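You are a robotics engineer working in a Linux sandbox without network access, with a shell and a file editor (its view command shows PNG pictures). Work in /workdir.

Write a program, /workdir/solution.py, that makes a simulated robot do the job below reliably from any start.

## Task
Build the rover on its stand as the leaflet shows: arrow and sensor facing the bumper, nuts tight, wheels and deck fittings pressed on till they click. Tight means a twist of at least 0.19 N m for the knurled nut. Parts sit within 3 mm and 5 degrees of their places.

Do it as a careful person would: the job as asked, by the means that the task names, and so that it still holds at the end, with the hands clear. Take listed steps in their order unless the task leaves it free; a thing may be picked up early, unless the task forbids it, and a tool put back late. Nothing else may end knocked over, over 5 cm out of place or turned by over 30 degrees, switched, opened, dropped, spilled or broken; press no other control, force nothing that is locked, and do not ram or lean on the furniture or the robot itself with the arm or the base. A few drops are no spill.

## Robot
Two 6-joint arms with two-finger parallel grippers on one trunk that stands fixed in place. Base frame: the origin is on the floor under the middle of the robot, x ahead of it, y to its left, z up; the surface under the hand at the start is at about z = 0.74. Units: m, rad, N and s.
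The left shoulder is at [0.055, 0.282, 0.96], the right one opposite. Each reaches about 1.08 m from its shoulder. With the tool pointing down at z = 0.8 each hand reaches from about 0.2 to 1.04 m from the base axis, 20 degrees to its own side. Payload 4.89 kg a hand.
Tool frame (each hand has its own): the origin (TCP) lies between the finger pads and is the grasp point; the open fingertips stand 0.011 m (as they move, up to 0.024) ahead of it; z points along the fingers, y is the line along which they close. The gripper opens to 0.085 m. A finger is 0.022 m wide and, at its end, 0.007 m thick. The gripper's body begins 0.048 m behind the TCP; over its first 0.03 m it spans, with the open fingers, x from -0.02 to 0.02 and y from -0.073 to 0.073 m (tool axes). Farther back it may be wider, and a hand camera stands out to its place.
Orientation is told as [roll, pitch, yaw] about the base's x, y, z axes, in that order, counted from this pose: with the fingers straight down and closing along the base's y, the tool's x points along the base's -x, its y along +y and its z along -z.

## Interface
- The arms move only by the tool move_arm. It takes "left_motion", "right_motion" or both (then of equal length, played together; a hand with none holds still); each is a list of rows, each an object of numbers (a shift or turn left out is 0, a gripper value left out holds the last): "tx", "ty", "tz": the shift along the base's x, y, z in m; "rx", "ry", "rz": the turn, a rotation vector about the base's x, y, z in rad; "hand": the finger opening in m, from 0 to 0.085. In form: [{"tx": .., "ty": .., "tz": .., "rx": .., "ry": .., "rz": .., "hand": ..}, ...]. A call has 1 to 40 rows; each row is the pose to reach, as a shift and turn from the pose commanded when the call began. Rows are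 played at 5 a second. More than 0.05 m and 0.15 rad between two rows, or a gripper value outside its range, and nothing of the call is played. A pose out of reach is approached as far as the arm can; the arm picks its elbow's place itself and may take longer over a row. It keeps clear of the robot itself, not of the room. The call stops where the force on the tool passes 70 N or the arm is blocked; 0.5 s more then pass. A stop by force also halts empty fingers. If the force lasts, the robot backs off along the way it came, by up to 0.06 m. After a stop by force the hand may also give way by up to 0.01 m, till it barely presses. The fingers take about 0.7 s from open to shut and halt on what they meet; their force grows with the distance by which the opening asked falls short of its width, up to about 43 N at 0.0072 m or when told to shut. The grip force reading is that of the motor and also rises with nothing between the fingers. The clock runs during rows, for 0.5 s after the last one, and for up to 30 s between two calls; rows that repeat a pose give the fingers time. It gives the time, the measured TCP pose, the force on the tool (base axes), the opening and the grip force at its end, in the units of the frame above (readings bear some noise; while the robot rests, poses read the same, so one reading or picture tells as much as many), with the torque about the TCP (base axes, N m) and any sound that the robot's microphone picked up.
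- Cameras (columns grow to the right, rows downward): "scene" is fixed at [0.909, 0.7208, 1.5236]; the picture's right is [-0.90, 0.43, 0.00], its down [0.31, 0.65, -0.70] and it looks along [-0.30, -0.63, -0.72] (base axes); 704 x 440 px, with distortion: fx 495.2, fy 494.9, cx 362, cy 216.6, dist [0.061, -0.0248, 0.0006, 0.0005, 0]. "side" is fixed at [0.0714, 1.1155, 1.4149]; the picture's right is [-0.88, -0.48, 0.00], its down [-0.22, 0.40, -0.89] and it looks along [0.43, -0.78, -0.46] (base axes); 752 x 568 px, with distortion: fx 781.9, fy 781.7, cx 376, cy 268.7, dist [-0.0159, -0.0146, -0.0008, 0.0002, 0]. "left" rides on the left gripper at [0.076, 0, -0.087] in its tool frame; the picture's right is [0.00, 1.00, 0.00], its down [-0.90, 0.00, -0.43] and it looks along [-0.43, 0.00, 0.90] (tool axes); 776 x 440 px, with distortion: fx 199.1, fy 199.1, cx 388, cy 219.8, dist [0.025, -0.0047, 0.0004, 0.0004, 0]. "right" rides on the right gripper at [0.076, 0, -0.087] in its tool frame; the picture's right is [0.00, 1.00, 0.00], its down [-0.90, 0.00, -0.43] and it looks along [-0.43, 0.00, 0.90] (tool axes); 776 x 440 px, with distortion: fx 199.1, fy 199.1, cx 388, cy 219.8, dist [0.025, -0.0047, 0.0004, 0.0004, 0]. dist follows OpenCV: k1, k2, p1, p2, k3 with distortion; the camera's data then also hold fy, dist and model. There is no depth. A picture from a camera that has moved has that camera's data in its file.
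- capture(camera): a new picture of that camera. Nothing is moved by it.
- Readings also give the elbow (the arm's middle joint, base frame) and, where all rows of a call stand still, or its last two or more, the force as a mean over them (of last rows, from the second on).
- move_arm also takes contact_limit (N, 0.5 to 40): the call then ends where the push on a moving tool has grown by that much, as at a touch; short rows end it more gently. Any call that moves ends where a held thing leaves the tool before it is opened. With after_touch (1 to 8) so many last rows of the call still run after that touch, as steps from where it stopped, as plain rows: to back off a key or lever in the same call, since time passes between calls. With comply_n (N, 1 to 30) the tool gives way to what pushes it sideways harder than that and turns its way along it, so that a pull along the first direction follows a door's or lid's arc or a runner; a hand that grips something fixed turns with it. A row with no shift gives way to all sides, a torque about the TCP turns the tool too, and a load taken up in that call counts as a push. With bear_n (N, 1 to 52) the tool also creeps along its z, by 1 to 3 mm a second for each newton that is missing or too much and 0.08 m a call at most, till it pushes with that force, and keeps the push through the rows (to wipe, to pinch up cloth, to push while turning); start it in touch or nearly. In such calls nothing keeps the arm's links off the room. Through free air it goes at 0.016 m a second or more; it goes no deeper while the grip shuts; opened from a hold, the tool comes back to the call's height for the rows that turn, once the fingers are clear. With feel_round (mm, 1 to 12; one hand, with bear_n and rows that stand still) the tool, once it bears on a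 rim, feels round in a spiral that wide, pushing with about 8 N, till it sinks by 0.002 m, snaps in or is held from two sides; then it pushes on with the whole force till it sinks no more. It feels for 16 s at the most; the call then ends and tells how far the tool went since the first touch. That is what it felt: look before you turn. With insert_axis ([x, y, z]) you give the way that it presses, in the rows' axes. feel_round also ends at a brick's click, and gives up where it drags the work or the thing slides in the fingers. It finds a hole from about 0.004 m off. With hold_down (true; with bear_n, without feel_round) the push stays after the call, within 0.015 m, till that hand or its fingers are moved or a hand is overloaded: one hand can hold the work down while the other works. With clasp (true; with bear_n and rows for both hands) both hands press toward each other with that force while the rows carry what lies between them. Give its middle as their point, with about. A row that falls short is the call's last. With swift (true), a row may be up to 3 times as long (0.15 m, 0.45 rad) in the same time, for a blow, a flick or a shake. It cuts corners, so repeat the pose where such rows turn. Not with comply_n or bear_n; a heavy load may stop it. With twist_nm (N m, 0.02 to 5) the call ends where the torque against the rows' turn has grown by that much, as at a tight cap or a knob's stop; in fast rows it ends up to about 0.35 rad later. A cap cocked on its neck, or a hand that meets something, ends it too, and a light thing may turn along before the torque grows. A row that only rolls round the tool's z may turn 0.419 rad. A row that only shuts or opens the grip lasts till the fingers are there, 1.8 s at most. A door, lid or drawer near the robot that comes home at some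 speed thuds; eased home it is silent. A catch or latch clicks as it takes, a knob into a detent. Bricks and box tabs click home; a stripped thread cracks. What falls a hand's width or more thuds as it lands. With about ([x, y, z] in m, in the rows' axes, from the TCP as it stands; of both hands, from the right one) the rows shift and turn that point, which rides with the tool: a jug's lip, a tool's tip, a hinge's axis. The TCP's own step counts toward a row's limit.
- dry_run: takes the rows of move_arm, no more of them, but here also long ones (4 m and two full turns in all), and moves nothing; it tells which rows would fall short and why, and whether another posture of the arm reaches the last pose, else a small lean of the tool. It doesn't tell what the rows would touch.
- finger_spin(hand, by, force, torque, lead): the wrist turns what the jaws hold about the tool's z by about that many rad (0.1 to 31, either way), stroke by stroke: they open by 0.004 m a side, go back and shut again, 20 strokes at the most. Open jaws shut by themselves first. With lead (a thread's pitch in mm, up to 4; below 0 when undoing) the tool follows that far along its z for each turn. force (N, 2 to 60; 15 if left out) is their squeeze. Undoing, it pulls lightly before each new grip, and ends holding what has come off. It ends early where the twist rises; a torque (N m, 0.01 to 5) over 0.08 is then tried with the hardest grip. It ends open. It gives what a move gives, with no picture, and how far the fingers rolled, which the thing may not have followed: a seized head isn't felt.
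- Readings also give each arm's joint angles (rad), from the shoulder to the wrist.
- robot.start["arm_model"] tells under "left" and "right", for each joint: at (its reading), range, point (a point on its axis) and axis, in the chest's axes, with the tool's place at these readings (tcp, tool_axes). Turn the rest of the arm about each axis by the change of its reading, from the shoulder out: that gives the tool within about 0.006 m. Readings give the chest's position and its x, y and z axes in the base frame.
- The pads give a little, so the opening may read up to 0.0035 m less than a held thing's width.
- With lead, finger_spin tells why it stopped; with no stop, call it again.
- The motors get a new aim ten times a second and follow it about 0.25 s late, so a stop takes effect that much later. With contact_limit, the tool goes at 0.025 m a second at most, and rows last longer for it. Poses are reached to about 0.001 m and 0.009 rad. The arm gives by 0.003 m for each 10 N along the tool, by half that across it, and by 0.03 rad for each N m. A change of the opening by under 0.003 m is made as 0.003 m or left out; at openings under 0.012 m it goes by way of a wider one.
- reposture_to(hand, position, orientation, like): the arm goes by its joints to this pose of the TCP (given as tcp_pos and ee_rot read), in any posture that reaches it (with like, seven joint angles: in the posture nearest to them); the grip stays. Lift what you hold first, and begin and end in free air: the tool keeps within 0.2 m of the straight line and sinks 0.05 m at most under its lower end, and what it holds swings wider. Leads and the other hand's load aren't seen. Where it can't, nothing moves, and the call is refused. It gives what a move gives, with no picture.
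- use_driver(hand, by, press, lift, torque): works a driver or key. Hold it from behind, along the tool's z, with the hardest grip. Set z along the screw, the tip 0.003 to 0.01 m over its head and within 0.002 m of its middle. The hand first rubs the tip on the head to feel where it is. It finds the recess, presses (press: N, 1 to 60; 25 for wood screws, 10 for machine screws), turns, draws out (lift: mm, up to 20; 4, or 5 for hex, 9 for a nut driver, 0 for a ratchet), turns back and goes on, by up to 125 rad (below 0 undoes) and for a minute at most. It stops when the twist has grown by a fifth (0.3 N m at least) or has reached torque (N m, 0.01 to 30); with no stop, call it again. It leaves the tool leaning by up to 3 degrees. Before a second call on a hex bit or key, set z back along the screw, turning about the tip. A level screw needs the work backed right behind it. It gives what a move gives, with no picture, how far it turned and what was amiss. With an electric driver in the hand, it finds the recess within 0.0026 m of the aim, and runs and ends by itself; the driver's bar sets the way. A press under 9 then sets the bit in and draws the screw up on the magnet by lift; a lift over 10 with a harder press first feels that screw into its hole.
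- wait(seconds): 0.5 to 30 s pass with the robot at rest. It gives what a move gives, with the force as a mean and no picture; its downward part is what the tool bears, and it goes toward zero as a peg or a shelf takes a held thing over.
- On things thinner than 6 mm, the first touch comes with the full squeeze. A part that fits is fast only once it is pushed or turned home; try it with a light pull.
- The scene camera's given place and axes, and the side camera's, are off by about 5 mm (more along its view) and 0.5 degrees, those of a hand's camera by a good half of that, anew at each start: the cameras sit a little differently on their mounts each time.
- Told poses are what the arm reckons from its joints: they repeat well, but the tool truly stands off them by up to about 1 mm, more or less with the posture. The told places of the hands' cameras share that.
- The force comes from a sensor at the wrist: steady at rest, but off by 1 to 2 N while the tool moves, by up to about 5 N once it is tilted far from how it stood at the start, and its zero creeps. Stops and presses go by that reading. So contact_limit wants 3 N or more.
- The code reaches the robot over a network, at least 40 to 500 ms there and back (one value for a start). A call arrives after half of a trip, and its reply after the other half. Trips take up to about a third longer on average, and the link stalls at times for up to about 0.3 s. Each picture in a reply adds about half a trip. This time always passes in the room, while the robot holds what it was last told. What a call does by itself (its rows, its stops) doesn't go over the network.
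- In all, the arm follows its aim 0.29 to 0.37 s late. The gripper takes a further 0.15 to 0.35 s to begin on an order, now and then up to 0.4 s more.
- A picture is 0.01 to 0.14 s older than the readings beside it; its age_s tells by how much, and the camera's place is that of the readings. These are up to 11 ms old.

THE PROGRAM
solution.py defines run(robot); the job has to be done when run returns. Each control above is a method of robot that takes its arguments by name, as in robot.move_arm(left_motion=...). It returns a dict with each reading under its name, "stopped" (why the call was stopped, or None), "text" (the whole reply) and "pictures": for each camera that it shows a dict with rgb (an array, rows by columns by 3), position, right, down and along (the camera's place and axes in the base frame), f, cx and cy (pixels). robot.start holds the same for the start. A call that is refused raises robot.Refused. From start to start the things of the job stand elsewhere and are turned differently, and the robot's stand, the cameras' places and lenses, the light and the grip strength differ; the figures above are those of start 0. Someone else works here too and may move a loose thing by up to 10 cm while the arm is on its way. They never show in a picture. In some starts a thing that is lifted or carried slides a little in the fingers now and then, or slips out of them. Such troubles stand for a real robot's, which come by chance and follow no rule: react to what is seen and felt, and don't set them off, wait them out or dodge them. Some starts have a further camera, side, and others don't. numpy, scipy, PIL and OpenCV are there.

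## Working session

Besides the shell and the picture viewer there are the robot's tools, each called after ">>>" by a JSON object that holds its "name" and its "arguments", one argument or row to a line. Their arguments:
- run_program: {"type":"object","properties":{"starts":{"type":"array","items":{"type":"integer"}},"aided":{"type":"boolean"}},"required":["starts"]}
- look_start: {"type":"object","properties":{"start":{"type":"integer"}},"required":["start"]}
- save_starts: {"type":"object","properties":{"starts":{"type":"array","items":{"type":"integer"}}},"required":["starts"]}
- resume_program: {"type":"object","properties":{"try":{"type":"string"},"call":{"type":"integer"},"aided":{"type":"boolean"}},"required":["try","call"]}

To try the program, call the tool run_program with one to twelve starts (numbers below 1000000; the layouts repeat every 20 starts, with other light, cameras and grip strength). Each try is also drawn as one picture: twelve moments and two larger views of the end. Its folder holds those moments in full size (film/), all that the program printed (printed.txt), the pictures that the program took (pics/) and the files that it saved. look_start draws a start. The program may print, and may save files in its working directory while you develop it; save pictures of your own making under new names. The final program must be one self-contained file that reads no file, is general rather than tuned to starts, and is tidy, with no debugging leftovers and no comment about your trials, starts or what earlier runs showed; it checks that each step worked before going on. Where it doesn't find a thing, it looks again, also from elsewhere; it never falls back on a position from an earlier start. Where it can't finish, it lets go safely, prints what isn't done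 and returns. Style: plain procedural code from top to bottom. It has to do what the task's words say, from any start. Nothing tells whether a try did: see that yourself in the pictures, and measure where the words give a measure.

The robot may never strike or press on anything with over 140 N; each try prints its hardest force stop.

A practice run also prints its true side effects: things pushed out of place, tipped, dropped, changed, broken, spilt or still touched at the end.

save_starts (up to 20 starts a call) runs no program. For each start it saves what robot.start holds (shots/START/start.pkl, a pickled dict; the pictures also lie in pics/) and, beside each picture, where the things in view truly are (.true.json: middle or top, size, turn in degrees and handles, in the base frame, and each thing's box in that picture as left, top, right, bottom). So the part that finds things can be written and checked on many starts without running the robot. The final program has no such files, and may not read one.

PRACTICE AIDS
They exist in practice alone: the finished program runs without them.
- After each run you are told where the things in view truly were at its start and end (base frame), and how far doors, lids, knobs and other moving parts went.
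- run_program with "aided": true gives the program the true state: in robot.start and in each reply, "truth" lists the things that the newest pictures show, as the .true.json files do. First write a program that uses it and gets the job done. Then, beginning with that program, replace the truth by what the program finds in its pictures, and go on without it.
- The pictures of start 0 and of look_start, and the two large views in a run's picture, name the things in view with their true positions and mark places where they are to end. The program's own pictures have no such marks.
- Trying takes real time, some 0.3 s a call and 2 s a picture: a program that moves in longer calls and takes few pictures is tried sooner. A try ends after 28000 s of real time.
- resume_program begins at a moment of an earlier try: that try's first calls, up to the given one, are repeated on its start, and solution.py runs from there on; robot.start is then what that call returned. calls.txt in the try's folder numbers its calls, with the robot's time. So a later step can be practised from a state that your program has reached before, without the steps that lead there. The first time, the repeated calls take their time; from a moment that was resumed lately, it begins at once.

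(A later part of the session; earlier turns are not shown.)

```bash
cd /workdir && cat src/i_grasp.py src/j_handle.py
```

```text
# ---------------------------------------------------------------- choosing a grasp

# Where a part may be pinched: the middle of the place, its half sizes (mm) and the axis along which the fingers close.
PINCHES = {
    "motor": [((0, -10.6, 0), (12.65, 10, 12), 0)],
    "battery": [((0, 0, 0), (8, 34.5, 11), 1), ((0, 0, 0), (15.4, 8, 11), 0)],
    "deck": [((0, 0, -4), (8, 28.1, 4), 1)],
    "nut": [((0, 0, 2.8), (12.4, 0, 4.7), 0)],
    "wheel": [((0, 0, 0), (27.85, 8, 0), 0)],
    "board": [((0, 0, 6.4), (18.1, 8, 6.4), 0), ((0, 0, 6.4), (8, 24.5, 6.4), 1)],
    "sensor": [((1.4, 0, 53.6), (7, 22.5, 11), 1), ((0, 0, 28), (7.75, 7.75, 11), 1), ((0, 0, 28), (7.75, 7.75, 11), 0)],
    "antenna": [((0, 0, 16), (6.3, 0, 8), 0)],
    "beacon": [((0, 0, 14), (9.05, 0, 8.5), 0), ((0, 0, 10.3), (2, 2, 17.5), 2)],
}
# The sides that are up when a part is laid down on its way (Z for the others), and the places for that, aside of the rover.
REST_SIDES = {"nut": [Z, X], "sensor": [X + 0.13 * Z, -X, -Z], "beacon": [X], "antenna": [X - 0.07 * Z], "board": [Z, X]}
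REST_SPOTS = (0.07, -0.04, 0.18, 0.29)
GRASPS = {}
MOST_LEAN = 1.1
SPREAD = 8 * MM
HOVER = 0.03
BACK_OFF = pose((0, 0, -0.04))


def room_on_part(points, tool, opening):
    """The room between a part's points and the gripper as it comes along its z to a pose."""
    local = apply(inverse(tool), points)
    return depths(gripper_shape(opening), np.vstack([local + Z * back for back in (-3 * MM, 0.01, 0.025)])).min()


def grasps_of(kind):
    """The grasps that hold a part well: the tool's poses in the part's frame, the widths and the costs."""
    if kind not in GRASPS:
        points, grasps = thinned(SHAPES[kind]["skin"], 3 * MM), []
        for middle, half, axis in PINCHES[kind]:
            middle, half, closing = np.array(middle) * MM, np.array(half) * MM, np.eye(3)[axis]
            width, options = 2 * half[axis], []
            patch = middle + np.array(list(product(np.linspace(-1, 1, 7), repeat=3))) * half * (1 - closing)
            for turn in range(24):
                approach = Rotation.from_rotvec(closing * turn * np.pi / 12).apply(np.roll(closing, 1))
                centred = pose(middle, np.c_[np.cross(closing, approach), closing, approach])
                for bite, aside in product((1.5, 3, 4.5, 6.5, 9, 12), (-8, -5, -2.5, 0, 2.5, 5, 8)):
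                    tool = centred @ pose((aside * MM, 0, bite * MM - fingertip(width)))
                    across, _, ahead = apply(inverse(tool), patch).T
                    inset = np.minimum(11 * MM - np.abs(across), fingertip(width) - ahead)
                    hold = np.sqrt(np.clip(inset / (8 * MM), 0, 1)).mean()
                    if hold > 0.35 and room_on_part(points, tool, width + 4 * MM) > 0:
                        tightness = max(1 - room_on_part(points, tool, width + SPREAD) / (3 * MM), 0)
                        options.append((tool, hold - 0.01 * abs(aside) - 0.4 * tightness))
            best = max(hold for _, hold in options)
            grasps += [(tool @ pose(turn=Z * spin), width, 1 - hold / best) for tool, hold in options for spin in (0, np.pi)]
        GRASPS[kind] = [np.array(column) for column in zip(*grasps)]
    return GRASPS[kind]


def rough_grasps(part):
    """Grasps from above on a part just as it lies; it may roll into line as the fingers shut."""
    shape, tip, grasps = part["shape"], fingertip(0.03), []
    for middle in {pinch[0] for pinch in PINCHES[part["kind"]]}:
        for turn, lean, bite, aside in product(range(12), (-0.35, 0, 0.35), (3, 5, 8), range(-20, 21, 5)):
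            tool = inverse(part["pose"]) @ upright(apply(part["pose"], np.array(middle) * MM), turn * np.pi / 12)
            tool = tool @ pose(turn=Y * lean) @ pose((aside * MM, 0, bite * MM - tip))
            across, between, ahead = apply(inverse(tool), shape["skin"]).T
            inside = (np.abs(across) < 11 * MM) & (ahead < tip - MM)
            if inside.any() and np.ptp(between[inside]) < OPEN - SPREAD:
                ends = between[inside].min(), between[inside].max()
                touches = [inside & (np.abs(between - end) < 1.5 * MM) for end in ends]
                slant = max(np.abs(shape["skin normals"][touch] @ tool[:3, 0]).mean() for touch in touches)
                off_middle = max(abs(across[touch].mean()) for touch in touches)
                tool, width = tool @ pose(Y * np.mean(ends)), np.ptp(ends) + MM
                if slant < 0.4 and off_middle < 7 * MM and room_on_part(shape["skin"], tool, width + SPREAD) > 2 * MM:
                    cost = slant + off_middle / 0.02 + 0.08 * (8 - bite) + 0.02 * abs(aside)
                    grasps += [(tool @ pose(turn=Z * spin), width, cost) for spin in (0, np.pi)]
    return [np.array(column) for column in zip(*grasps)]


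def spaced_twins(kind, at):
    """At most 24 of a part's twin poses, beginning with the one whose x axis lies most level."""
    options = twins(kind, at)
    return np.roll(options, -np.argmin(np.abs(options[:, 2, 0])), 0)[::len(options) // 24 or 1]


def crowding(job, room):
    """The cost of having only so much room round the hand."""
    return np.where(room < job["least room"], np.inf, 0.6 * np.maximum(1 - room / (4.5 * MM), 0) ** 2)


def stance_cost(job, hand, things, tool, width, reached):
    """What speaks against holding a part with the tool in this pose; reached keeps what is known of the arm's reach."""
    room = 1.0
    for opening, back in ((width + SPREAD, 0), (width, 0), (width + SPREAD, 0.012), (width + SPREAD, 0.03)):
        room = min(room, clearance(things, [tool @ pose((0, 0, -back))], opening)[0])
        if np.isinf(crowding(job, room)):
            return np.inf
    key = tuple(np.round(tool[:3].ravel() * 50))
    if key not in reached:
        parked = link_things(job, OTHER[hand], joints_at(job, OTHER[hand], parking_pose(job, OTHER[hand])))
        reached[key] = all(can_reach(job, hand, things + parked, stop) for stop in (shifted(tool, Z * HOVER), tool @ BACK_OFF, tool))
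    return crowding(job, room) if reached[key] else np.inf


def rate_stances(job, hand, things, kind, tools, widths, places):
    """The tool's poses for all grasps on a part in all twins of these (pose, cost) places, and the least each can cost."""
    poses = np.vstack([spaced_twins(kind, at) for at, _ in places])
    stances = poses @ tools[:, None]
    lean = np.arccos(np.clip(-stances[..., 2, 2], -1, 1))
    spin = np.arctan2(-stances[..., 1, 0], -stances[..., 0, 0]) + 0.1 * HANDS[hand]
    posture = np.where(lean < MOST_LEAN, 0.5 * lean ** 2 + 0.03 * np.abs(spin), np.inf)
    posture += np.repeat([cost for _, cost in places], len(poses) // len(places))
    for tool in job["failed stances"]:
        near = np.linalg.norm(stances[..., :3, 3] - tool[:3, 3], axis=-1) < 8 * MM
        posture += 0.3 * (near & (np.abs(stances[..., :3, 1] @ tool[:3, 1]) > 0.95) & (stances[..., :3, 2] @ tool[:3, 2] > 0.95))
    grasp, twin = np.nonzero(np.isfinite(posture))
    room, opening = np.zeros(lean.shape), widths[grasp] + SPREAD
    tips = [np.c_[np.full(len(grasp), across), side * (opening / 2 + out), fingertip(opening), np.ones(len(grasp))]
            for across, side, out in product((-11 * MM, 11 * MM), (-1, 1), (0, 7 * MM))]
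    room[grasp, twin] = np.min([gaps(things, np.einsum("nij,nj->ni", stances[grasp, twin, :3], tip), 5 * MM) for tip in tips], 0)
    return {"poses": poses, "stances": stances, "posture": posture, "costs": posture + crowding(job, room),
            "checked": np.zeros(lean.shape, bool)}


def plan_grasp(job, hand, part, places, to_seat=False, grasps=None):
    """The best way for a hand to take a part so that it can be put into one of the (pose, cost) places, or None."""
    tools, widths, costs = grasps or grasps_of(part["kind"])
    if to_seat and part["kind"] == "nut":
        costs = np.where((tools[:, 2, 2] < -0.999) & (np.linalg.norm(tools[:, :2, 3], axis=1) < MM), costs, np.inf)
    things, reached = without(job["things"], part), {}
    ends = [rate_stances(job, hand, things, part["kind"], tools, widths, end) for end in ([(part["pose"], 0)], places)]
    totals = costs + sum(end["costs"].min(1) for end in ends)
    while np.isfinite(totals.min()):
        best = totals.argmin()
        chosen = [(end, (best, end["costs"][best].argmin())) for end in ends]
        unchecked = [(end, at) for end, at in chosen if not end["checked"][at]]
        if not unchecked:
            start, goal = (end["poses"][at[1]] for end, at in chosen)
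            return {"hand": hand, "part": part, "grasp": tools[best], "width": widths[best], "start": start, "goal": goal,
                    "to seat": to_seat, "cost": totals[best]}
        end, at = unchecked[0]
        end["checked"][at] = True
        end["costs"][at] = end["posture"][at] + stance_cost(job, hand, things, end["stances"][at], widths[best], reached)
        totals[best] = costs[best] + sum(end["costs"][best].min() for end in ends)
    return None


def plan_mounting(job, part, seat):
    """A way straight to the seat, with the nearer hand if it can."""
    near = hand_for(job, centre_of(part))
    hands = (near, OTHER[near]) if abs((centre_of(part) - centre_of(job["chassis"]))[1]) < 0.15 else (near,)
    return next(filter(None, (plan_grasp(job, hand, part, [(seat, 0)], to_seat=True) for hand in hands)), None)


def rest_poses(job, hand, part, sides=None, over=2 * MM, spots=REST_SPOTS):
    """Poses in which a part lies just over the free strip of bench in front of the rover, with one of these sides up."""
    kind, middle = part["kind"], centre_of(job["chassis"])
    known = [centre_of(thing) for thing in [job["chassis"]] + without(loose_parts(job), part)]
    spot = max((middle + (-0.18, HANDS[hand] * out, 0) for out in spots),
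               key=lambda spot: min(0.105, *(length((spot - other)[:2]) for other in known)))
    axis, count = SYMMETRY.get(kind, (Z, 1))
    return [shifted(set_on_table(kind, resting(kind, spot, up, yaw)), Z * over) for up in sides or REST_SIDES.get(kind, [Z])
            for yaw in np.arange(0, 2 * np.pi / (count if abs(axis @ up) > 0.99 else 1), np.pi / 4)]


def plan_removal(job, part):
    """A way to lay a part down well out of the way."""
    hand = hand_for(job, centre_of(part))
    return plan_grasp(job, hand, part, [(at, 0) for at in rest_poses(job, hand, part, spots=REST_SPOTS[::-1])])


def plan_turning(job, part, seat):
    """A way to lay a part down so that it can go on from there to its seat in the fewest moves."""
    hand, lifted = hand_for(job, centre_of(part)), dict(job, things=without(job["things"], part))
    rests = rest_poses(job, hand, part)
    lying = [dict(part, pose=set_on_table(part["kind"], at)) for at in rests]
    onward = (plan_mounting(lifted, thing, seat) for thing in lying)
    for _ in range(4):
        places = [(at, plan["cost"]) for at, plan in zip(rests, onward) if plan]
        if places and (plan := plan_grasp(job, hand, part, places)):
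            return plan
        onward = (places and plan_grasp(lifted, hand, thing, places) for thing in lying)
    return None


def plan_rough_move(job, part):
    """A way to carry a part into the open just as it lies, to settle there; if that has not helped, to tip it over."""
    hand, grasps = hand_for(job, centre_of(part)), rough_grasps(part)
    tips = job["random"].normal(size=(4, 3)) * 0.5 if part["times laid"] else [0]
    places = [(at, 0) for at in rest_poses(job, hand, part, [unit(part["pose"][2, :3] + tip) for tip in tips], 6 * MM)]
    return grasps and plan_grasp(job, hand, part, places, grasps=grasps)


def plan_clearing(job, part):
    """A way to take away a neighbour that keeps the hand from a part."""
    near = sorted(without(loose_parts(job), part), key=lambda other: length(centre_of(other) - centre_of(part)))[:4]
    for ignored in [[other] for other in near] + [near]:
        if ignored and plan_removal(dict(job, things=without(job["things"], *ignored)), part):
            return next(filter(None, (plan_removal(job, other) for other in ignored)), None)
    return None


def plan_move(job, part, seat):
    """The next move toward a seat.

    The fingers may graze what lies about only where there is no other move, or where laying the part down has not helped.
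    """
    for job["least room"] in (0.8 * MM, -0.4 * MM, -1.6 * MM)[min((part["times laid"] + 1) // 2, 2):]:
        plan = plan_mounting(job, part, seat)
        if not plan and plan_removal(job, part):
            plan = plan_turning(job, part, seat)
        elif not plan:
            plan = plan_clearing(job, part) or plan_rough_move(job, part)
        if plan:
            return plan
    return plan_rough_move(job, part)


# ---------------------------------------------------------------- handling parts

GIVE = 0.3 * MM  # of the arm, for each newton


def grips(job, hand, width):
    return abs(read_opening(job, hand) - width) < 3.5 * MM


def let_go(job, hand, width):
    """Open the fingers a little and draw the hand back along them."""
    arm = job[hand]
    set_fingers(job, hand, width + SPREAD)
    if arm["held"]:
        job["things"].append(arm["held"])
        arm["held"]["pose"], arm["held"] = read_tool(job, hand) @ arm["grip"], None
    slide(job, hand, arm["aim"] @ BACK_OFF, 0.008)
    correct_aim(job, hand)


def still_holds(job, hand):
    """Whether the part is still between the fingers. One that has slipped out is looked for."""
    arm = job[hand]
    if arm["held"] and not grips(job, hand, arm["width"]):
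        kind, arm["held"] = arm["held"]["kind"], None
        print(f"The {kind} has slipped out of the {hand} hand.")
        let_go(job, hand, max(arm["width"], read_opening(job, hand)))
        search(job, kind, arm["aim"][:3, 3])
    return arm["held"] is not None


def approach(job, hand, goal, way, distance):
    """Feel along a way to a goal pose of the tool. Returns how far short of it the tool stays."""
    if slide(job, hand, shifted(goal, -way * distance), 4 * MM, contact_limit=8):
        slide(job, hand, goal, 1.2 * MM, contact_limit=5)
    return (goal[:3, 3] - read_tool(job, hand)[:3, 3]) @ way


def pick(job, plan, views):
    """Take a part as planned and lift it. Returns whether it is in the hand."""
    hand, part, width = plan["hand"], plan["part"], plan["width"]
    arm, part["pose"] = job[hand], nearest_twin(part["kind"], part["pose"], plan["start"])
    change = step_between(plan["start"], part["pose"])
    if length(change[:3]) > 4 * MM or length(change[3:]) > 0.1:
        return False
    if not travel(job, hand, part["pose"] @ plan["grasp"] @ BACK_OFF, width + SPREAD):
        job["failed stances"].append(part["pose"] @ plan["grasp"])
        return False
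    view = take_view(job, hand)
    if seems_gone(job, part, [view]):
        return False
    refit(job, part, views + [view], thorough=False)
    goal = part["pose"] @ plan["grasp"]
    move(job, hand, goal @ BACK_OFF)
    if approach(job, hand, goal, goal[:3, 2], 6 * MM) < 2.5 * MM:
        set_fingers(job, hand, 0)
        if not plan["to seat"] and width / 2 < read_opening(job, hand) < width:
            width = read_opening(job, hand)
        if grips(job, hand, width) and slide(job, hand, shifted(arm["aim"], Z * 0.012), 2.5 * MM, contact_limit=9):
            job["things"] = without(job["things"], part)
            arm.update(held=part, grip=inverse(plan["grasp"]), width=width)
            move(job, hand, shifted(arm["aim"], Z * 0.025))
            return still_holds(job, hand)
        if read_opening(job, hand) < 2 * MM:
            job["things"] = without(job["things"], part)
            let_go(job, hand, width)
            search(job, part["kind"], centre_of(part))
            return False
    job["failed stances"].append(goal)
    let_go(job, hand, max(width, read_opening(job, hand) - SPREAD))
    return False


def lay_down(job, hand, goal):
    """Set the held part down in a pose on the bench and let go of it, if the hand gets there."""
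    arm = job[hand]
    tool = goal @ inverse(arm["grip"])
    if not travel(job, hand, shifted(tool, Z * HOVER)):
        job["failed stances"].append(tool)
    elif approach(job, hand, shifted(tool, -Z * 6 * MM), -Z, 0.016) < HOVER and still_holds(job, hand):
        arm["held"]["times laid"] += 1
        let_go(job, hand, arm["width"])


def put_aside(job, hand):
    """Lay what a hand may still hold on the free strip of bench, as well as the grasp allows."""
    arm = job[hand]
    for up in (REST_SIDES.get(arm["held"]["kind"], [Z]) + ANY_SIDE if arm["held"] else []):
        if not still_holds(job, hand):
            return
        rests = np.vstack([spaced_twins(arm["held"]["kind"], at) for at in rest_poses(job, hand, arm["held"], [up])])
        tools = [tool for tool in rests @ inverse(arm["grip"]) if angle(tool[:3, 2], -Z) < MOST_LEAN]
        tools.sort(key=lambda tool: length(step_between(arm["aim"], tool)))
        tool = next((tool for tool in tools if stance_cost(job, hand, job["things"], tool, arm["width"], {}) < 1), None)
        if tool is not None:
            lay_down(job, hand, tool @ arm["grip"])
    if still_holds(job, hand):
        spot = rest_poses(job, hand, arm["held"])[0][:3, 3]
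        lay_down(job, hand, set_on_table(arm["held"]["kind"], upright(spot) @ arm["grip"]))


def line_up(job, hand, carrier):
    """With a part held by the rover, measure both anew, the other hand's camera giving a second direction.

    carrier is the part that is to take the held one, if that is not the chassis.
    """
    arm, helper = job[hand], OTHER[hand]
    held, tool = arm["held"], arm["aim"]
    held["pose"] = tool @ arm["grip"]
    views = look_round(job, helper, held, 1, FROM_THE_SIDE, [centre_of(held) - apply(tool, CAMERA_MOUNT[:3, 3])])
    views = [take_view(job, hand)] + views
    park(job, helper)
    tool, grippers = tool_pose(job, views[0]), [own_gripper(job, view) for view in views]
    held["pose"], for_now = tool @ arm["grip"], {**job, helper: dict(job[helper])}
    if not follow_rover(for_now, views, grippers + [held], helper):
        park(job, hand)
        find_rover(job, helper)
        return False
    if carrier:
        fit_edges(for_now, [carrier], [firmness([0.5 * MM] * 3 + [0.01] * 3)], views,
                  without(job["things"], carrier) + grippers + [held], (2, 1.5))
    others, axes = job["things"] + grippers, tool[:3, :3]
    patches = patches_round(for_now, held, views, others)
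    slid = climb(job, held["shape"], held["pose"][None], patches, np.array([3 * MM, 0, 4 * MM, 0, 0.15, 0]), (1,) * 8, axes)
    fits = [refined(for_now, dict(held, pose=at), views, others, patches, (2 * MM, 0.4 * MM, 2 * MM, 0.01, 0.06, 0.01), axes)
            for at in (held["pose"], slid[0])]
    fit = fits[1] if fits[1]["match"] > fits[0]["match"] + 0.05 else fits[0]
    arm["grip"] = inverse(tool) @ fit["pose"]
    return fit["match"] > 0.3


def push(job, shifts):
    """Shift one hand or both in a single step. Returns the forces on them."""
    motions = {}
    for hand, shift in shifts.items():
        goal = shifted(job[hand]["aim"], shift)
        motions[hand + "_motion"], job[hand]["aim"] = rows_for(job[hand]["aim"], [goal, goal]), goal
    call(job, "move_arm", **motions)
    return {hand: read_force(job, hand) - job[hand]["idle force"] for hand in shifts}


def ease_in(job, hand, goal, way, force):
    """Push on toward a goal pose with up to so much force, giving way sideways. Returns how far short the tool stays."""
    felt, shorts = push(job, {hand: np.zeros(3)})[hand], []
    while True:
        shorts.append((goal[:3, 3] - read_tool(job, hand)[:3, 3]) @ way)
        if shorts[-1] < 0.7 * MM or len(shorts) > 5 and shorts[-5] - shorts[-1] < 0.8 * MM:
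            break
        load = -felt @ way
        ahead = np.clip((force - load) * GIVE * 0.6, -MM, MM)
        felt = push(job, {hand: way * ahead + (felt + way * load) * GIVE * 0.6})[hand]
    push(job, {hand: felt * GIVE * 0.6})
    return shorts[-1]


def bear_on(job, ways, force, steps, clicks=np.inf):
    """Push hands along their ways in small steps, up to a force or a count of clicks, and ease off sideways forces."""
    forces = push(job, {hand: np.zeros(3) for hand in ways})
    for _ in range(steps):
        load = np.mean([-forces[hand] @ way for hand, way in ways.items()])
        if job["clicks"] >= clicks or load > force or not all(grips(job, hand, job[hand]["width"]) for hand in ways):
            break
        forces = push(job, {hand: way * 1.3 * MM + (forces[hand] + way * load) * GIVE / 3 for hand, way in ways.items()})
    return forces


def press_home(job, ways, clicks):
    """Press the part in each of these hands along its way until the count of clicks is reached.

    Returns whether all are fast. Where a click was not heard, a light pull tells.
    """
    forces = bear_on(job, ways, 32, 25, clicks)
    for _ in range(6):
        if max(map(length, forces.values())) > 3.5:
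            forces = push(job, {hand: force * GIVE * 0.8 for hand, force in forces.items()})
    if job["clicks"] >= clicks:
        return True
    places = {hand: job[hand]["aim"][:3, 3] for hand in ways}
    forces = bear_on(job, {hand: -way for hand, way in ways.items()}, 5, 6)
    push(job, {hand: place - job[hand]["aim"][:3, 3] for hand, place in places.items()})
    return all(forces[hand] @ way > 4 for hand, way in ways.items())


def tighten(job, hand):
    """Spin the held nut down its stud. Returns whether the twist rose to the torque that makes it tight."""
    arm, is_tight = job[hand], False
    for _ in range(7):
        reason = call(job, "finger_spin", hand=hand, by=31, force=15, torque=0.26, lead=1.0)["stopped"]
        if reason:
            is_tight = "torque" in reason
            break
    arm["aim"] = read_tool(job, hand)
    return is_tight
```

```bash
cd /workdir && cat src/z_run.py src/c_arm.py src/d_pictures.py
```

```text
# ---------------------------------------------------------------- the leaflet's steps

# For each kind of part (mm): how far short of its seat it is left by the hand that brings it, how far short it may
# stay once it has found its way in, and how far off it may look when the hand has let go.
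INSERTIONS = {"motor": (0, 3, 2.5), "battery": (0, 2.5, 2.5), "deck": (0, 1.5, 2.5), "nut": (7, 8, 4.5), "wheel": (3, 6, 10),
              "board": (6, 7, 4), "sensor": (3, 4, 4), "antenna": (3, 4, 4), "beacon": (3, 4, 4)}
FITTINGS = {"board": (2, 0), "sensor": (-40, 0), "antenna": (44, 17), "beacon": (44, -15)}


def leaflet_steps():
    """The steps in their order: most put a kind of part into a seat in the chassis's frame, on a carrier step's part."""
    def step(name, kind=None, at=(0, 0, 0), side=1, carrier=None, wheels=()):
        return {"name": name, "kind": kind, "seat": pose(np.array(at) * MM, Z * np.pi * (side < 0)), "carrier": carrier,
                "wheels": wheels, "part": None, "done": False, "tries": 0}

    ends, motors, wheels = {"front": -1, "rear": 1}, [], []
    for end, x in ends.items():
        for hand, y in HANDS.items():
            motors.append(step(f"{end} {hand} motor", "motor", (x * 53.5, y * 52.4, 13.3), y))
            wheels.append(step(f"{end} {hand} wheel", "wheel", (x * 53.5, y * 68.7, 13.3), y, motors[-1]))
        wheels.append(step(f"pressing the {end} wheels home", wheels=wheels[-2:]))
    deck = step("deck", "deck", (0, 0, 35))
    nuts = [step(end + " nut", "nut", (x * 78, 0, 42.5)) for end, x in ends.items()]
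    fittings = [step(kind, kind, (x, y, 35), carrier=deck) for kind, (x, y) in FITTINGS.items()]
    return [*motors, step("battery", "battery", (0, 0, 12.4)), deck, *nuts, *wheels, *fittings]


def seat_of(job, step):
    carrier = step["carrier"]
    return (carrier["part"]["pose"] @ inverse(carrier["seat"]) if carrier else job["chassis"]["pose"]) @ step["seat"]


def is_seated(job, step, part, slack):
    seat = seat_of(job, step)
    error = step_between(seat, nearest_twin(step["kind"], part["pose"], seat))
    return length(error[:3]) < slack and length(error[3:]) < slack / 0.03


def looks_seated(job, hand, step, part, slack, felt_home):
    """Whether a part is seen to sit in its seat; in doubt it is looked at from further directions.

    For a part that was felt or heard to go home, it is enough that the views agree with that.
    """
    views = []
    for _ in range(2):
        views += look_round(job, hand, part, 3, rays=[centre_of(part) - camera_pose(job, view)[:3, 3] for view in views])
        follow_rover(job, views)
        for thorough in (False, True) if felt_home else (True,):
            if refit(job, part, views, thorough) and is_seated(job, step, part, slack):
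                return True
    return False


def seat_stance(job, hand, step, goal):
    """The tool's pose with the held part in its seat, and the way in which the part goes in."""
    seat = nearest_twin(step["kind"], seat_of(job, step), goal)
    return seat @ inverse(job[hand]["grip"]), -seat_of(job, step)[:3, 1 if step["kind"] == "wheel" else 2]


def enter(job, hand, kind, tool, way):
    """Lead the held part along its way into the seat, feeling for it if need be. Returns how far short it stays."""
    arm, left_short = job[hand], INSERTIONS[kind][0] * MM
    arm["idle force"] = read_force(job, hand)
    beyond = -left_short if kind == "wheel" else 1.5 * MM
    short = approach(job, hand, shifted(tool, way * beyond), way, 0.022) - beyond
    if left_short + 1.5 * MM < short < 0.02:
        short = ease_in(job, hand, shifted(tool, -way * left_short), way, 5 if kind == "wheel" else 8) + left_short
    if INSERTIONS[kind][1] * MM < short < 0.02 and kind != "wheel" and grips(job, hand, arm["width"]):
        call(job, "move_arm", **{hand + "_motion": [{}, {}]}, bear_n=8, feel_round=3, insert_axis=way.tolist())
        arm["aim"] = read_tool(job, hand)
        short = (tool[:3, 3] - arm["aim"][:3, 3]) @ way
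    return short


def insert(job, hand, step, goal):
    """Carry the held part to its seat and bring it in; goal is the twin of the seat that the grasp was made for."""
    arm, kind, clicks = job[hand], step["kind"], job["clicks"] + 1
    for _ in range(4):
        if not still_holds(job, hand):
            break
        tool, way = seat_stance(job, hand, step, goal)
        if not travel(job, hand, shifted(tool, -way * HOVER)):
            job["failed stances"].append(tool)
            continue
        if not line_up(job, hand, step["carrier"] and step["carrier"]["part"]) or not still_holds(job, hand):
            continue
        tool, way = seat_stance(job, hand, step, goal)
        off_axis = length(arm["grip"][:2, 3]) > 1.5 * MM or arm["grip"][2, 2] > -0.998
        if clearance(job["things"], [tool], arm["width"])[0] < -MM or kind == "nut" and off_axis:
            break
        move(job, hand, shifted(tool, -way * HOVER))
        short = enter(job, hand, kind, tool, way)
        is_in = short < INSERTIONS[kind][1] * MM + MM and grips(job, hand, arm["width"])
        if is_in and (kind not in FITTINGS or press_home(job, {hand: way}, clicks)):
            return True
        slide(job, hand, shifted(arm["aim"], -way * (HOVER - short)), 3 * MM, contact_limit=8)
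    return False


def install(job, step, plan):
    """Put the held part in its seat, make it fast and look whether it sits right."""
    hand, part, kind = plan["hand"], plan["part"], step["kind"]
    if insert(job, hand, step, plan["goal"]):
        is_fast = kind != "nut" or tighten(job, hand)
        let_go(job, hand, plan["width"])
        if is_fast and looks_seated(job, hand, step, part, INSERTIONS[kind][2] * MM, kind == "nut" or kind in FITTINGS):
            part["pose"] = nearest_twin(kind, part["pose"], seat_of(job, step))
            step.update(part=part, done=True)


def mount(job, step):
    """One move that brings a step's part from wherever it lies to its seat, or nearer to it."""
    seat = seat_of(job, step)
    part = locate(job, step["kind"], seat)
    views = part and examine(job, hand_for(job, centre_of(part)), part)
    plan = views and plan_move(job, part, seat)
    if plan and (plan["part"] is not part or plan["hand"] != views[0]["hand"]):
        views = examine(job, plan["hand"], plan["part"])
    if plan and views and pick(job, plan, views):
        if plan["to seat"]:
            install(job, step, plan)
        else:
            lay_down(job, plan["hand"], plan["goal"])
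        put_aside(job, plan["hand"])


def press_wheels(job, step):
    """Press two opposite wheels home at once, so that the pushes cancel and the stand stays put."""
    ways, width, clicks = {}, 2 * PINCHES["wheel"][0][1][0] * MM, step.setdefault("clicks", job["clicks"] + 2)
    park(job, "right")
    for hand, wheel in zip(HANDS, step["wheels"]):
        ways[hand] = -seat_of(job, wheel)[:3, 1]
        goal = upright(wheel["part"]["pose"][:3, 3] + Z * (fingertip(width) - 8 * MM), np.arctan2(ways[hand][1], ways[hand][0]))
        if travel(job, hand, goal @ BACK_OFF, width + SPREAD):
            job[hand].update({"width": width, "idle force": read_force(job, hand)})
            if approach(job, hand, goal, -Z, 6 * MM) < 2.5 * MM:
                set_fingers(job, hand, 0)
    step["done"] = felt_home = all(grips(job, hand, width) for hand in HANDS) and press_home(job, ways, clicks)
    for hand in HANDS:
        set_fingers(job, hand, width + SPREAD)
    for hand in HANDS:
        let_go(job, hand, width)
        park(job, hand)
    for hand, wheel in zip(HANDS, step["wheels"]):
        if felt_home:
            wheel["part"]["pose"] = seat_of(job, wheel)
        if not looks_seated(job, hand, wheel, wheel["part"], 3 * MM, felt_home):
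            step["done"] = False
            if not is_seated(job, wheel, wheel["part"], 0.01) or seems_gone(job, wheel["part"], look_round(job, hand, wheel["part"], 1)):
                wheel.update(part=None, done=False)
        park(job, hand)


def build(job):
    """Work at the first step that is not done, as long as there is one and its tries last."""
    while (step := next((step for step in job["steps"] if not step["done"]), None)) and step["tries"] < 12:
        step["tries"] += 1
        if step["wheels"]:
            press_wheels(job, step)
        else:
            mount(job, step)


def start_job(robot):
    job = {"robot": robot, "reply": robot.start, "random": np.random.default_rng(0), "clicks": 0,
           "failed stances": [], "least room": 0.0, "things": [], "chassis": None, "steps": leaflet_steps()}
    for hand in HANDS:
        model = {key: np.array(value, float) for key, value in robot.start["arm_model"][hand].items()}
        job[hand] = {"model": dict(model, chest=np.array(robot.start["chest position"])), "aim": read_tool(job, hand),
                     "mount": np.eye(4), "shift": np.zeros(3), "offsets": [], "balance": np.ones(3, np.float32), "held": None}
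    return job


def run(robot):
    job = start_job(robot)
    if survey(job):
        build(job)
    else:
        print("The chassis was not found.")
    for hand in HANDS:
        put_aside(job, hand)
        park(job, hand)
    undone = [step["name"] for step in job["steps"] if not step["done"]]
    print("Not done: " + ", ".join(undone) if undone else "The rover is built.")
# ---------------------------------------------------------------- moving the arms

HANDS = {"left": 1, "right": -1}
OTHER = {"left": "right", "right": "left"}
DOWN = np.diag([-1.0, 1.0, -1.0])
CAMERA_MOUNT = pose((0.0763, 0, -0.0868), unit(np.array([[0, 1, 0], [-0.9028, 0, -0.4301], [-0.4301, 0, 0.9028]])).T)
OPEN = 0.085


def upright(at, spin=0.0, lean=(0, 0, 0)):
    """A tool pose: fingers down, spun about the vertical, then leaned by a rotation vector."""
    return pose(at, (Rotation.from_rotvec(lean) * Rotation.from_rotvec(Z * spin)).as_matrix() @ DOWN)


def read_tool(job, hand):
    reply = job["reply"]
    turn = Rotation.from_euler("xyz", reply[hand + "_ee_rot"]).as_matrix() @ DOWN
    return pose(reply[hand + "_tcp_pos"], turn)


def read_force(job, hand):
    return np.array(job["reply"][hand + "_force"])


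def read_opening(job, hand):
    return job["reply"][hand + "_opening"]


def arm_frames(model, joints):
    """Points and axes of the joints, and the tool's pose, for these joint angles."""
    carried, points, axes = pose(model["chest"]), [], []
    for point, axis, change in zip(model["point"], model["axis"], joints - model["at"]):
        points.append(apply(carried, point))
        axes.append(carried[:3, :3] @ axis)
        turn = cv2.Rodrigues(axis * change)[0]
        carried = carried @ pose(point - turn @ point, turn)
    return np.array(points), np.array(axes), carried @ pose(model["tcp"], model["tool_axes"].T)


def solve_joints(model, goal, joints):
    """Joint angles near the given ones that bring the tool to the goal, or None."""
    for _ in range(12):
        points, axes, tool = arm_frames(model, joints)
        error = step_between(tool, goal)
        if length(error) < 1e-3:
            free = model["range"][:, 1] > model["range"][:, 0]
            room = np.minimum(joints - model["range"][:, 0], model["range"][:, 1] - joints)
            bent = 0.2 < joints[3] < 2.65 and abs(np.sin(joints[5])) > 0.3
            return joints if bent and room[free].min() > 0.04 else None
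        jacobian = np.c_[np.cross(axes, tool[:3, 3] - points), axes].T
        step = jacobian.T @ np.linalg.solve(jacobian @ jacobian.T + 1e-5 * np.eye(6), error)
        joints = joints + step * min(1.0, 0.6 / np.abs(step).max())
    return None


def spin_and_lean(model, tool):
    """Undo upright(); the spin is counted the way round that the wrist can follow."""
    lean = turn_between(-Z, tool[:3, 2])
    level = Rotation.from_rotvec(-lean).as_matrix() @ tool[:3, :3] @ DOWN
    out = tool[:3, 3] - 0.24 * tool[:3, 2] - model["point"][0]
    bearing = np.arctan2(out[1], out[0]) + np.sign(model["point"][0, 1]) * 0.135 / length(out[:2])
    unrolled = np.cross((-np.sin(bearing), np.cos(bearing), 0), tool[:3, 2]) @ tool[:3, :3]
    guess = bearing + np.arctan2(unrolled[1], unrolled[0])
    return guess + (np.arctan2(level[1, 0], level[0, 0]) - guess + np.pi) % (2 * np.pi) - np.pi, lean


def way_between(model, start, goal, stride=0.045, turn_stride=0.13):
    """Evenly spaced tool poses along the straight way to the goal, the goal included."""
    ends = [np.hstack([tool[:3, 3], *spin_and_lean(model, tool)]) for tool in (start, goal)]
    change = ends[1] - ends[0]
    count = int(max(length(change[:3]) / stride, (abs(change[3]) + length(change[4:])) / turn_stride)) + 1
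    stages = [ends[0] + change * (i + 1) / count for i in range(count)]
    return [upright(stage[:3], stage[3], stage[4:]) for stage in stages]


def joints_at(job, hand, goal):
    """The arm's joint angles at a tool pose, or None if it is out of reach."""
    model = job[hand]["model"]
    joints = model["at"]
    for tool in way_between(model, arm_frames(model, joints)[2], goal, 0.4, 1.0):
        joints = solve_joints(model, tool, joints) if joints is not None else None
    return joints


def rows_for(aim, tools):
    return [dict(zip(("tx", "ty", "tz", "rx", "ry", "rz"), map(float, step_between(aim, tool)))) for tool in tools]


def call(job, control, **arguments):
    """Run one control of the robot, keep its readings and count the clicks it heard."""
    try:
        reply = getattr(job["robot"], control)(**arguments)
    except job["robot"].Refused as refusal:
        print(f"The robot refused {control}: {refusal}")
        reply = {"stopped": "refused", "text": ""}
    job["reply"] = {**job["reply"], **reply}
    for line in reply["text"].splitlines():
        if line.startswith("heard"):
            job["clicks"] += line.count("snap") + line.count("click") - line.count("pop")
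    return job["reply"]


def correct_aim(job, hand):
    """Keep the record of the commanded pose true to where the unloaded tool stands."""
    error = step_between(job[hand]["aim"], read_tool(job, hand))
    is_off = length(error[:3]) > 1.8 * MM or length(error[3:]) > 0.012
    job[hand]["aim"] = nudged(job[hand]["aim"], error * (1.0 if is_off else 0.25))
    return not is_off


def play(job, hand, tools, opening=None, **options):
    """Lead the tool through these poses. Returns False if it was stopped on the way."""
    arm = job[hand]
    while tools:
        rows = rows_for(arm["aim"], tools[:40])
        count = next((i for i, row in enumerate(rows) if length([row["rx"], row["ry"], row["rz"]]) > 2.4), len(rows))
        if opening is not None:
            rows[0]["hand"], opening = float(opening), None
        start, arm["aim"] = arm["aim"], tools[count - 1]
        if call(job, "move_arm", **{hand + "_motion": rows[:count]}, **options)["stopped"]:
            line, tool = unit(arm["aim"][:3, 3] - start[:3, 3]), read_tool(job, hand)
            on_line = shifted(start, line * ((tool[:3, 3] - start[:3, 3]) @ line))
            near = np.abs(step_between(on_line, tool)).max() < 0.01
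            arm["aim"] = on_line if near else tool
            return False
        tools = tools[count:]
    return True


def move(job, hand, goal, opening=None, stride=0.045):
    """Go straight to a pose in free air. Returns whether the tool is there."""
    for _ in range(3):
        if not play(job, hand, way_between(job[hand]["model"], job[hand]["aim"], goal, stride), opening):
            return False
        if correct_aim(job, hand):
            return True
        if "out of reach" in job["reply"]["text"]:
            break
    return False


def slide(job, hand, goal, stride, **options):
    """Go straight to a pose slowly, where the tool may touch something. Returns False if stopped."""
    return play(job, hand, way_between(job[hand]["model"], job[hand]["aim"], goal, stride), **options)


def set_fingers(job, hand, opening):
    call(job, "move_arm", **{hand + "_motion": [{"hand": float(min(opening, OPEN))}]})


# ---------------------------------------------------------------- pictures

def likeness_table():
    """For each of 64 x 64 x 64 colours, how well it goes with each material (log odds; 0 at the best)."""
    red, green, blue = np.log(np.mgrid[2:256:4, 2:256:4, 2:256:4] + 16.0)
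    brightness, densities = (red + green + blue) / 3, []
    for *curves, spread in COLOURS.values():
        share, redness, yellowness = (np.interp(brightness, SHADES, curve) for curve in curves)
        off = ((100 * (red - green) - redness) / spread[0]) ** 2 + ((100 * (green - blue) - yellowness) / spread[1]) ** 2
        densities.append(0.0003 + (share + 0.1) / np.prod(spread) / (1 + off / 6) ** 4)
    return np.float32(np.log(np.stack(densities, -1) / np.max(densities, 0)[..., None]))


LIKENESS = likeness_table()


def colour_likeness(rgb):
    cell = np.clip(rgb / 4, 0, 63).astype(int)
    return LIKENESS[cell[..., 0], cell[..., 1], cell[..., 2]]


def colours_at(view, pixels):
    """The picture's colours at a grid of pixels, with the camera's colour cast taken out."""
    return cv2.remap(view["image"], np.float32(pixels), None, cv2.INTER_CUBIC) * view["balance"]


def project(view, points):
    """Pixels of points that are given in the camera's axes."""
    lens = view["lens"]
    k1, k2, p1, p2 = lens.get("dist", (0, 0, 0, 0))[:4]
    depth = np.maximum(points[..., 2], 1e-3)
    x, y = points[..., 0] / depth, points[..., 1] / depth
    square = np.minimum(x * x + y * y, 6)
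    bulge = 1 + square * (k1 + k2 * square)
    return np.stack([lens["cx"] + lens["f"] * (x * bulge + 2 * p1 * x * y + p2 * (square + 2 * x * x)),
                     lens["cy"] + lens.get("fy", lens["f"]) * (y * bulge + 2 * p2 * x * y + p1 * (square + 2 * y * y))], -1)


def in_picture(view, points):
    pixels = project(view, points)
    return (points[..., 2] > 0.03) & (pixels > 6).all(-1) & (pixels < np.array(view["image"].shape[1::-1]) - 7).all(-1)


def camera_pose(job, view):
    arm = job[view["hand"]]
    return shifted(view["told"] @ arm["mount"], arm["shift"])


def tool_pose(job, view):
    return shifted(view["told"] @ inverse(CAMERA_MOUNT), job[view["hand"]]["shift"])


def own_gripper(job, view):
    return {"shape": gripper_shape(view["opening"], whole=False), "pose": tool_pose(job, view)}


def make_view(job, hand, picture):
    axes = Rotation.from_matrix(np.array([picture["right"], picture["down"], picture["along"]]).T).as_matrix()
    return {"hand": hand, "told": pose(picture["position"], axes), "opening": read_opening(job, hand),
            "lens": picture, "balance": job[hand]["balance"],
            "image": cv2.GaussianBlur(np.float32(picture["rgb"]), (0, 0), 0.6)}


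def balance_colours(job, hand, views):
    """Set a camera's colour balance by the bench, which fills most of the space in front of the robot."""
    bench = np.stack(np.mgrid[0.4:0.85:0.01, -0.35:0.45:0.01, TABLE:TABLE + 1], -1).reshape(-1, 3)
    colours = []
    for view in views:
        points = apply(inverse(camera_pose(job, view)), bench)
        columns, rows = project(view, points[in_picture(view, points) & (points[:, 1] < 0)]).astype(int).T
        colours.append(view["image"][rows, columns])
    red, green, blue = np.vstack(colours).T + 1
    wood = (red > green) & (green > blue) & (red < 2.5 * blue) & (green > np.median(green))
    job[hand]["balance"][:] = WOOD / np.median([red[wood], green[wood], blue[wood]], axis=1)
```

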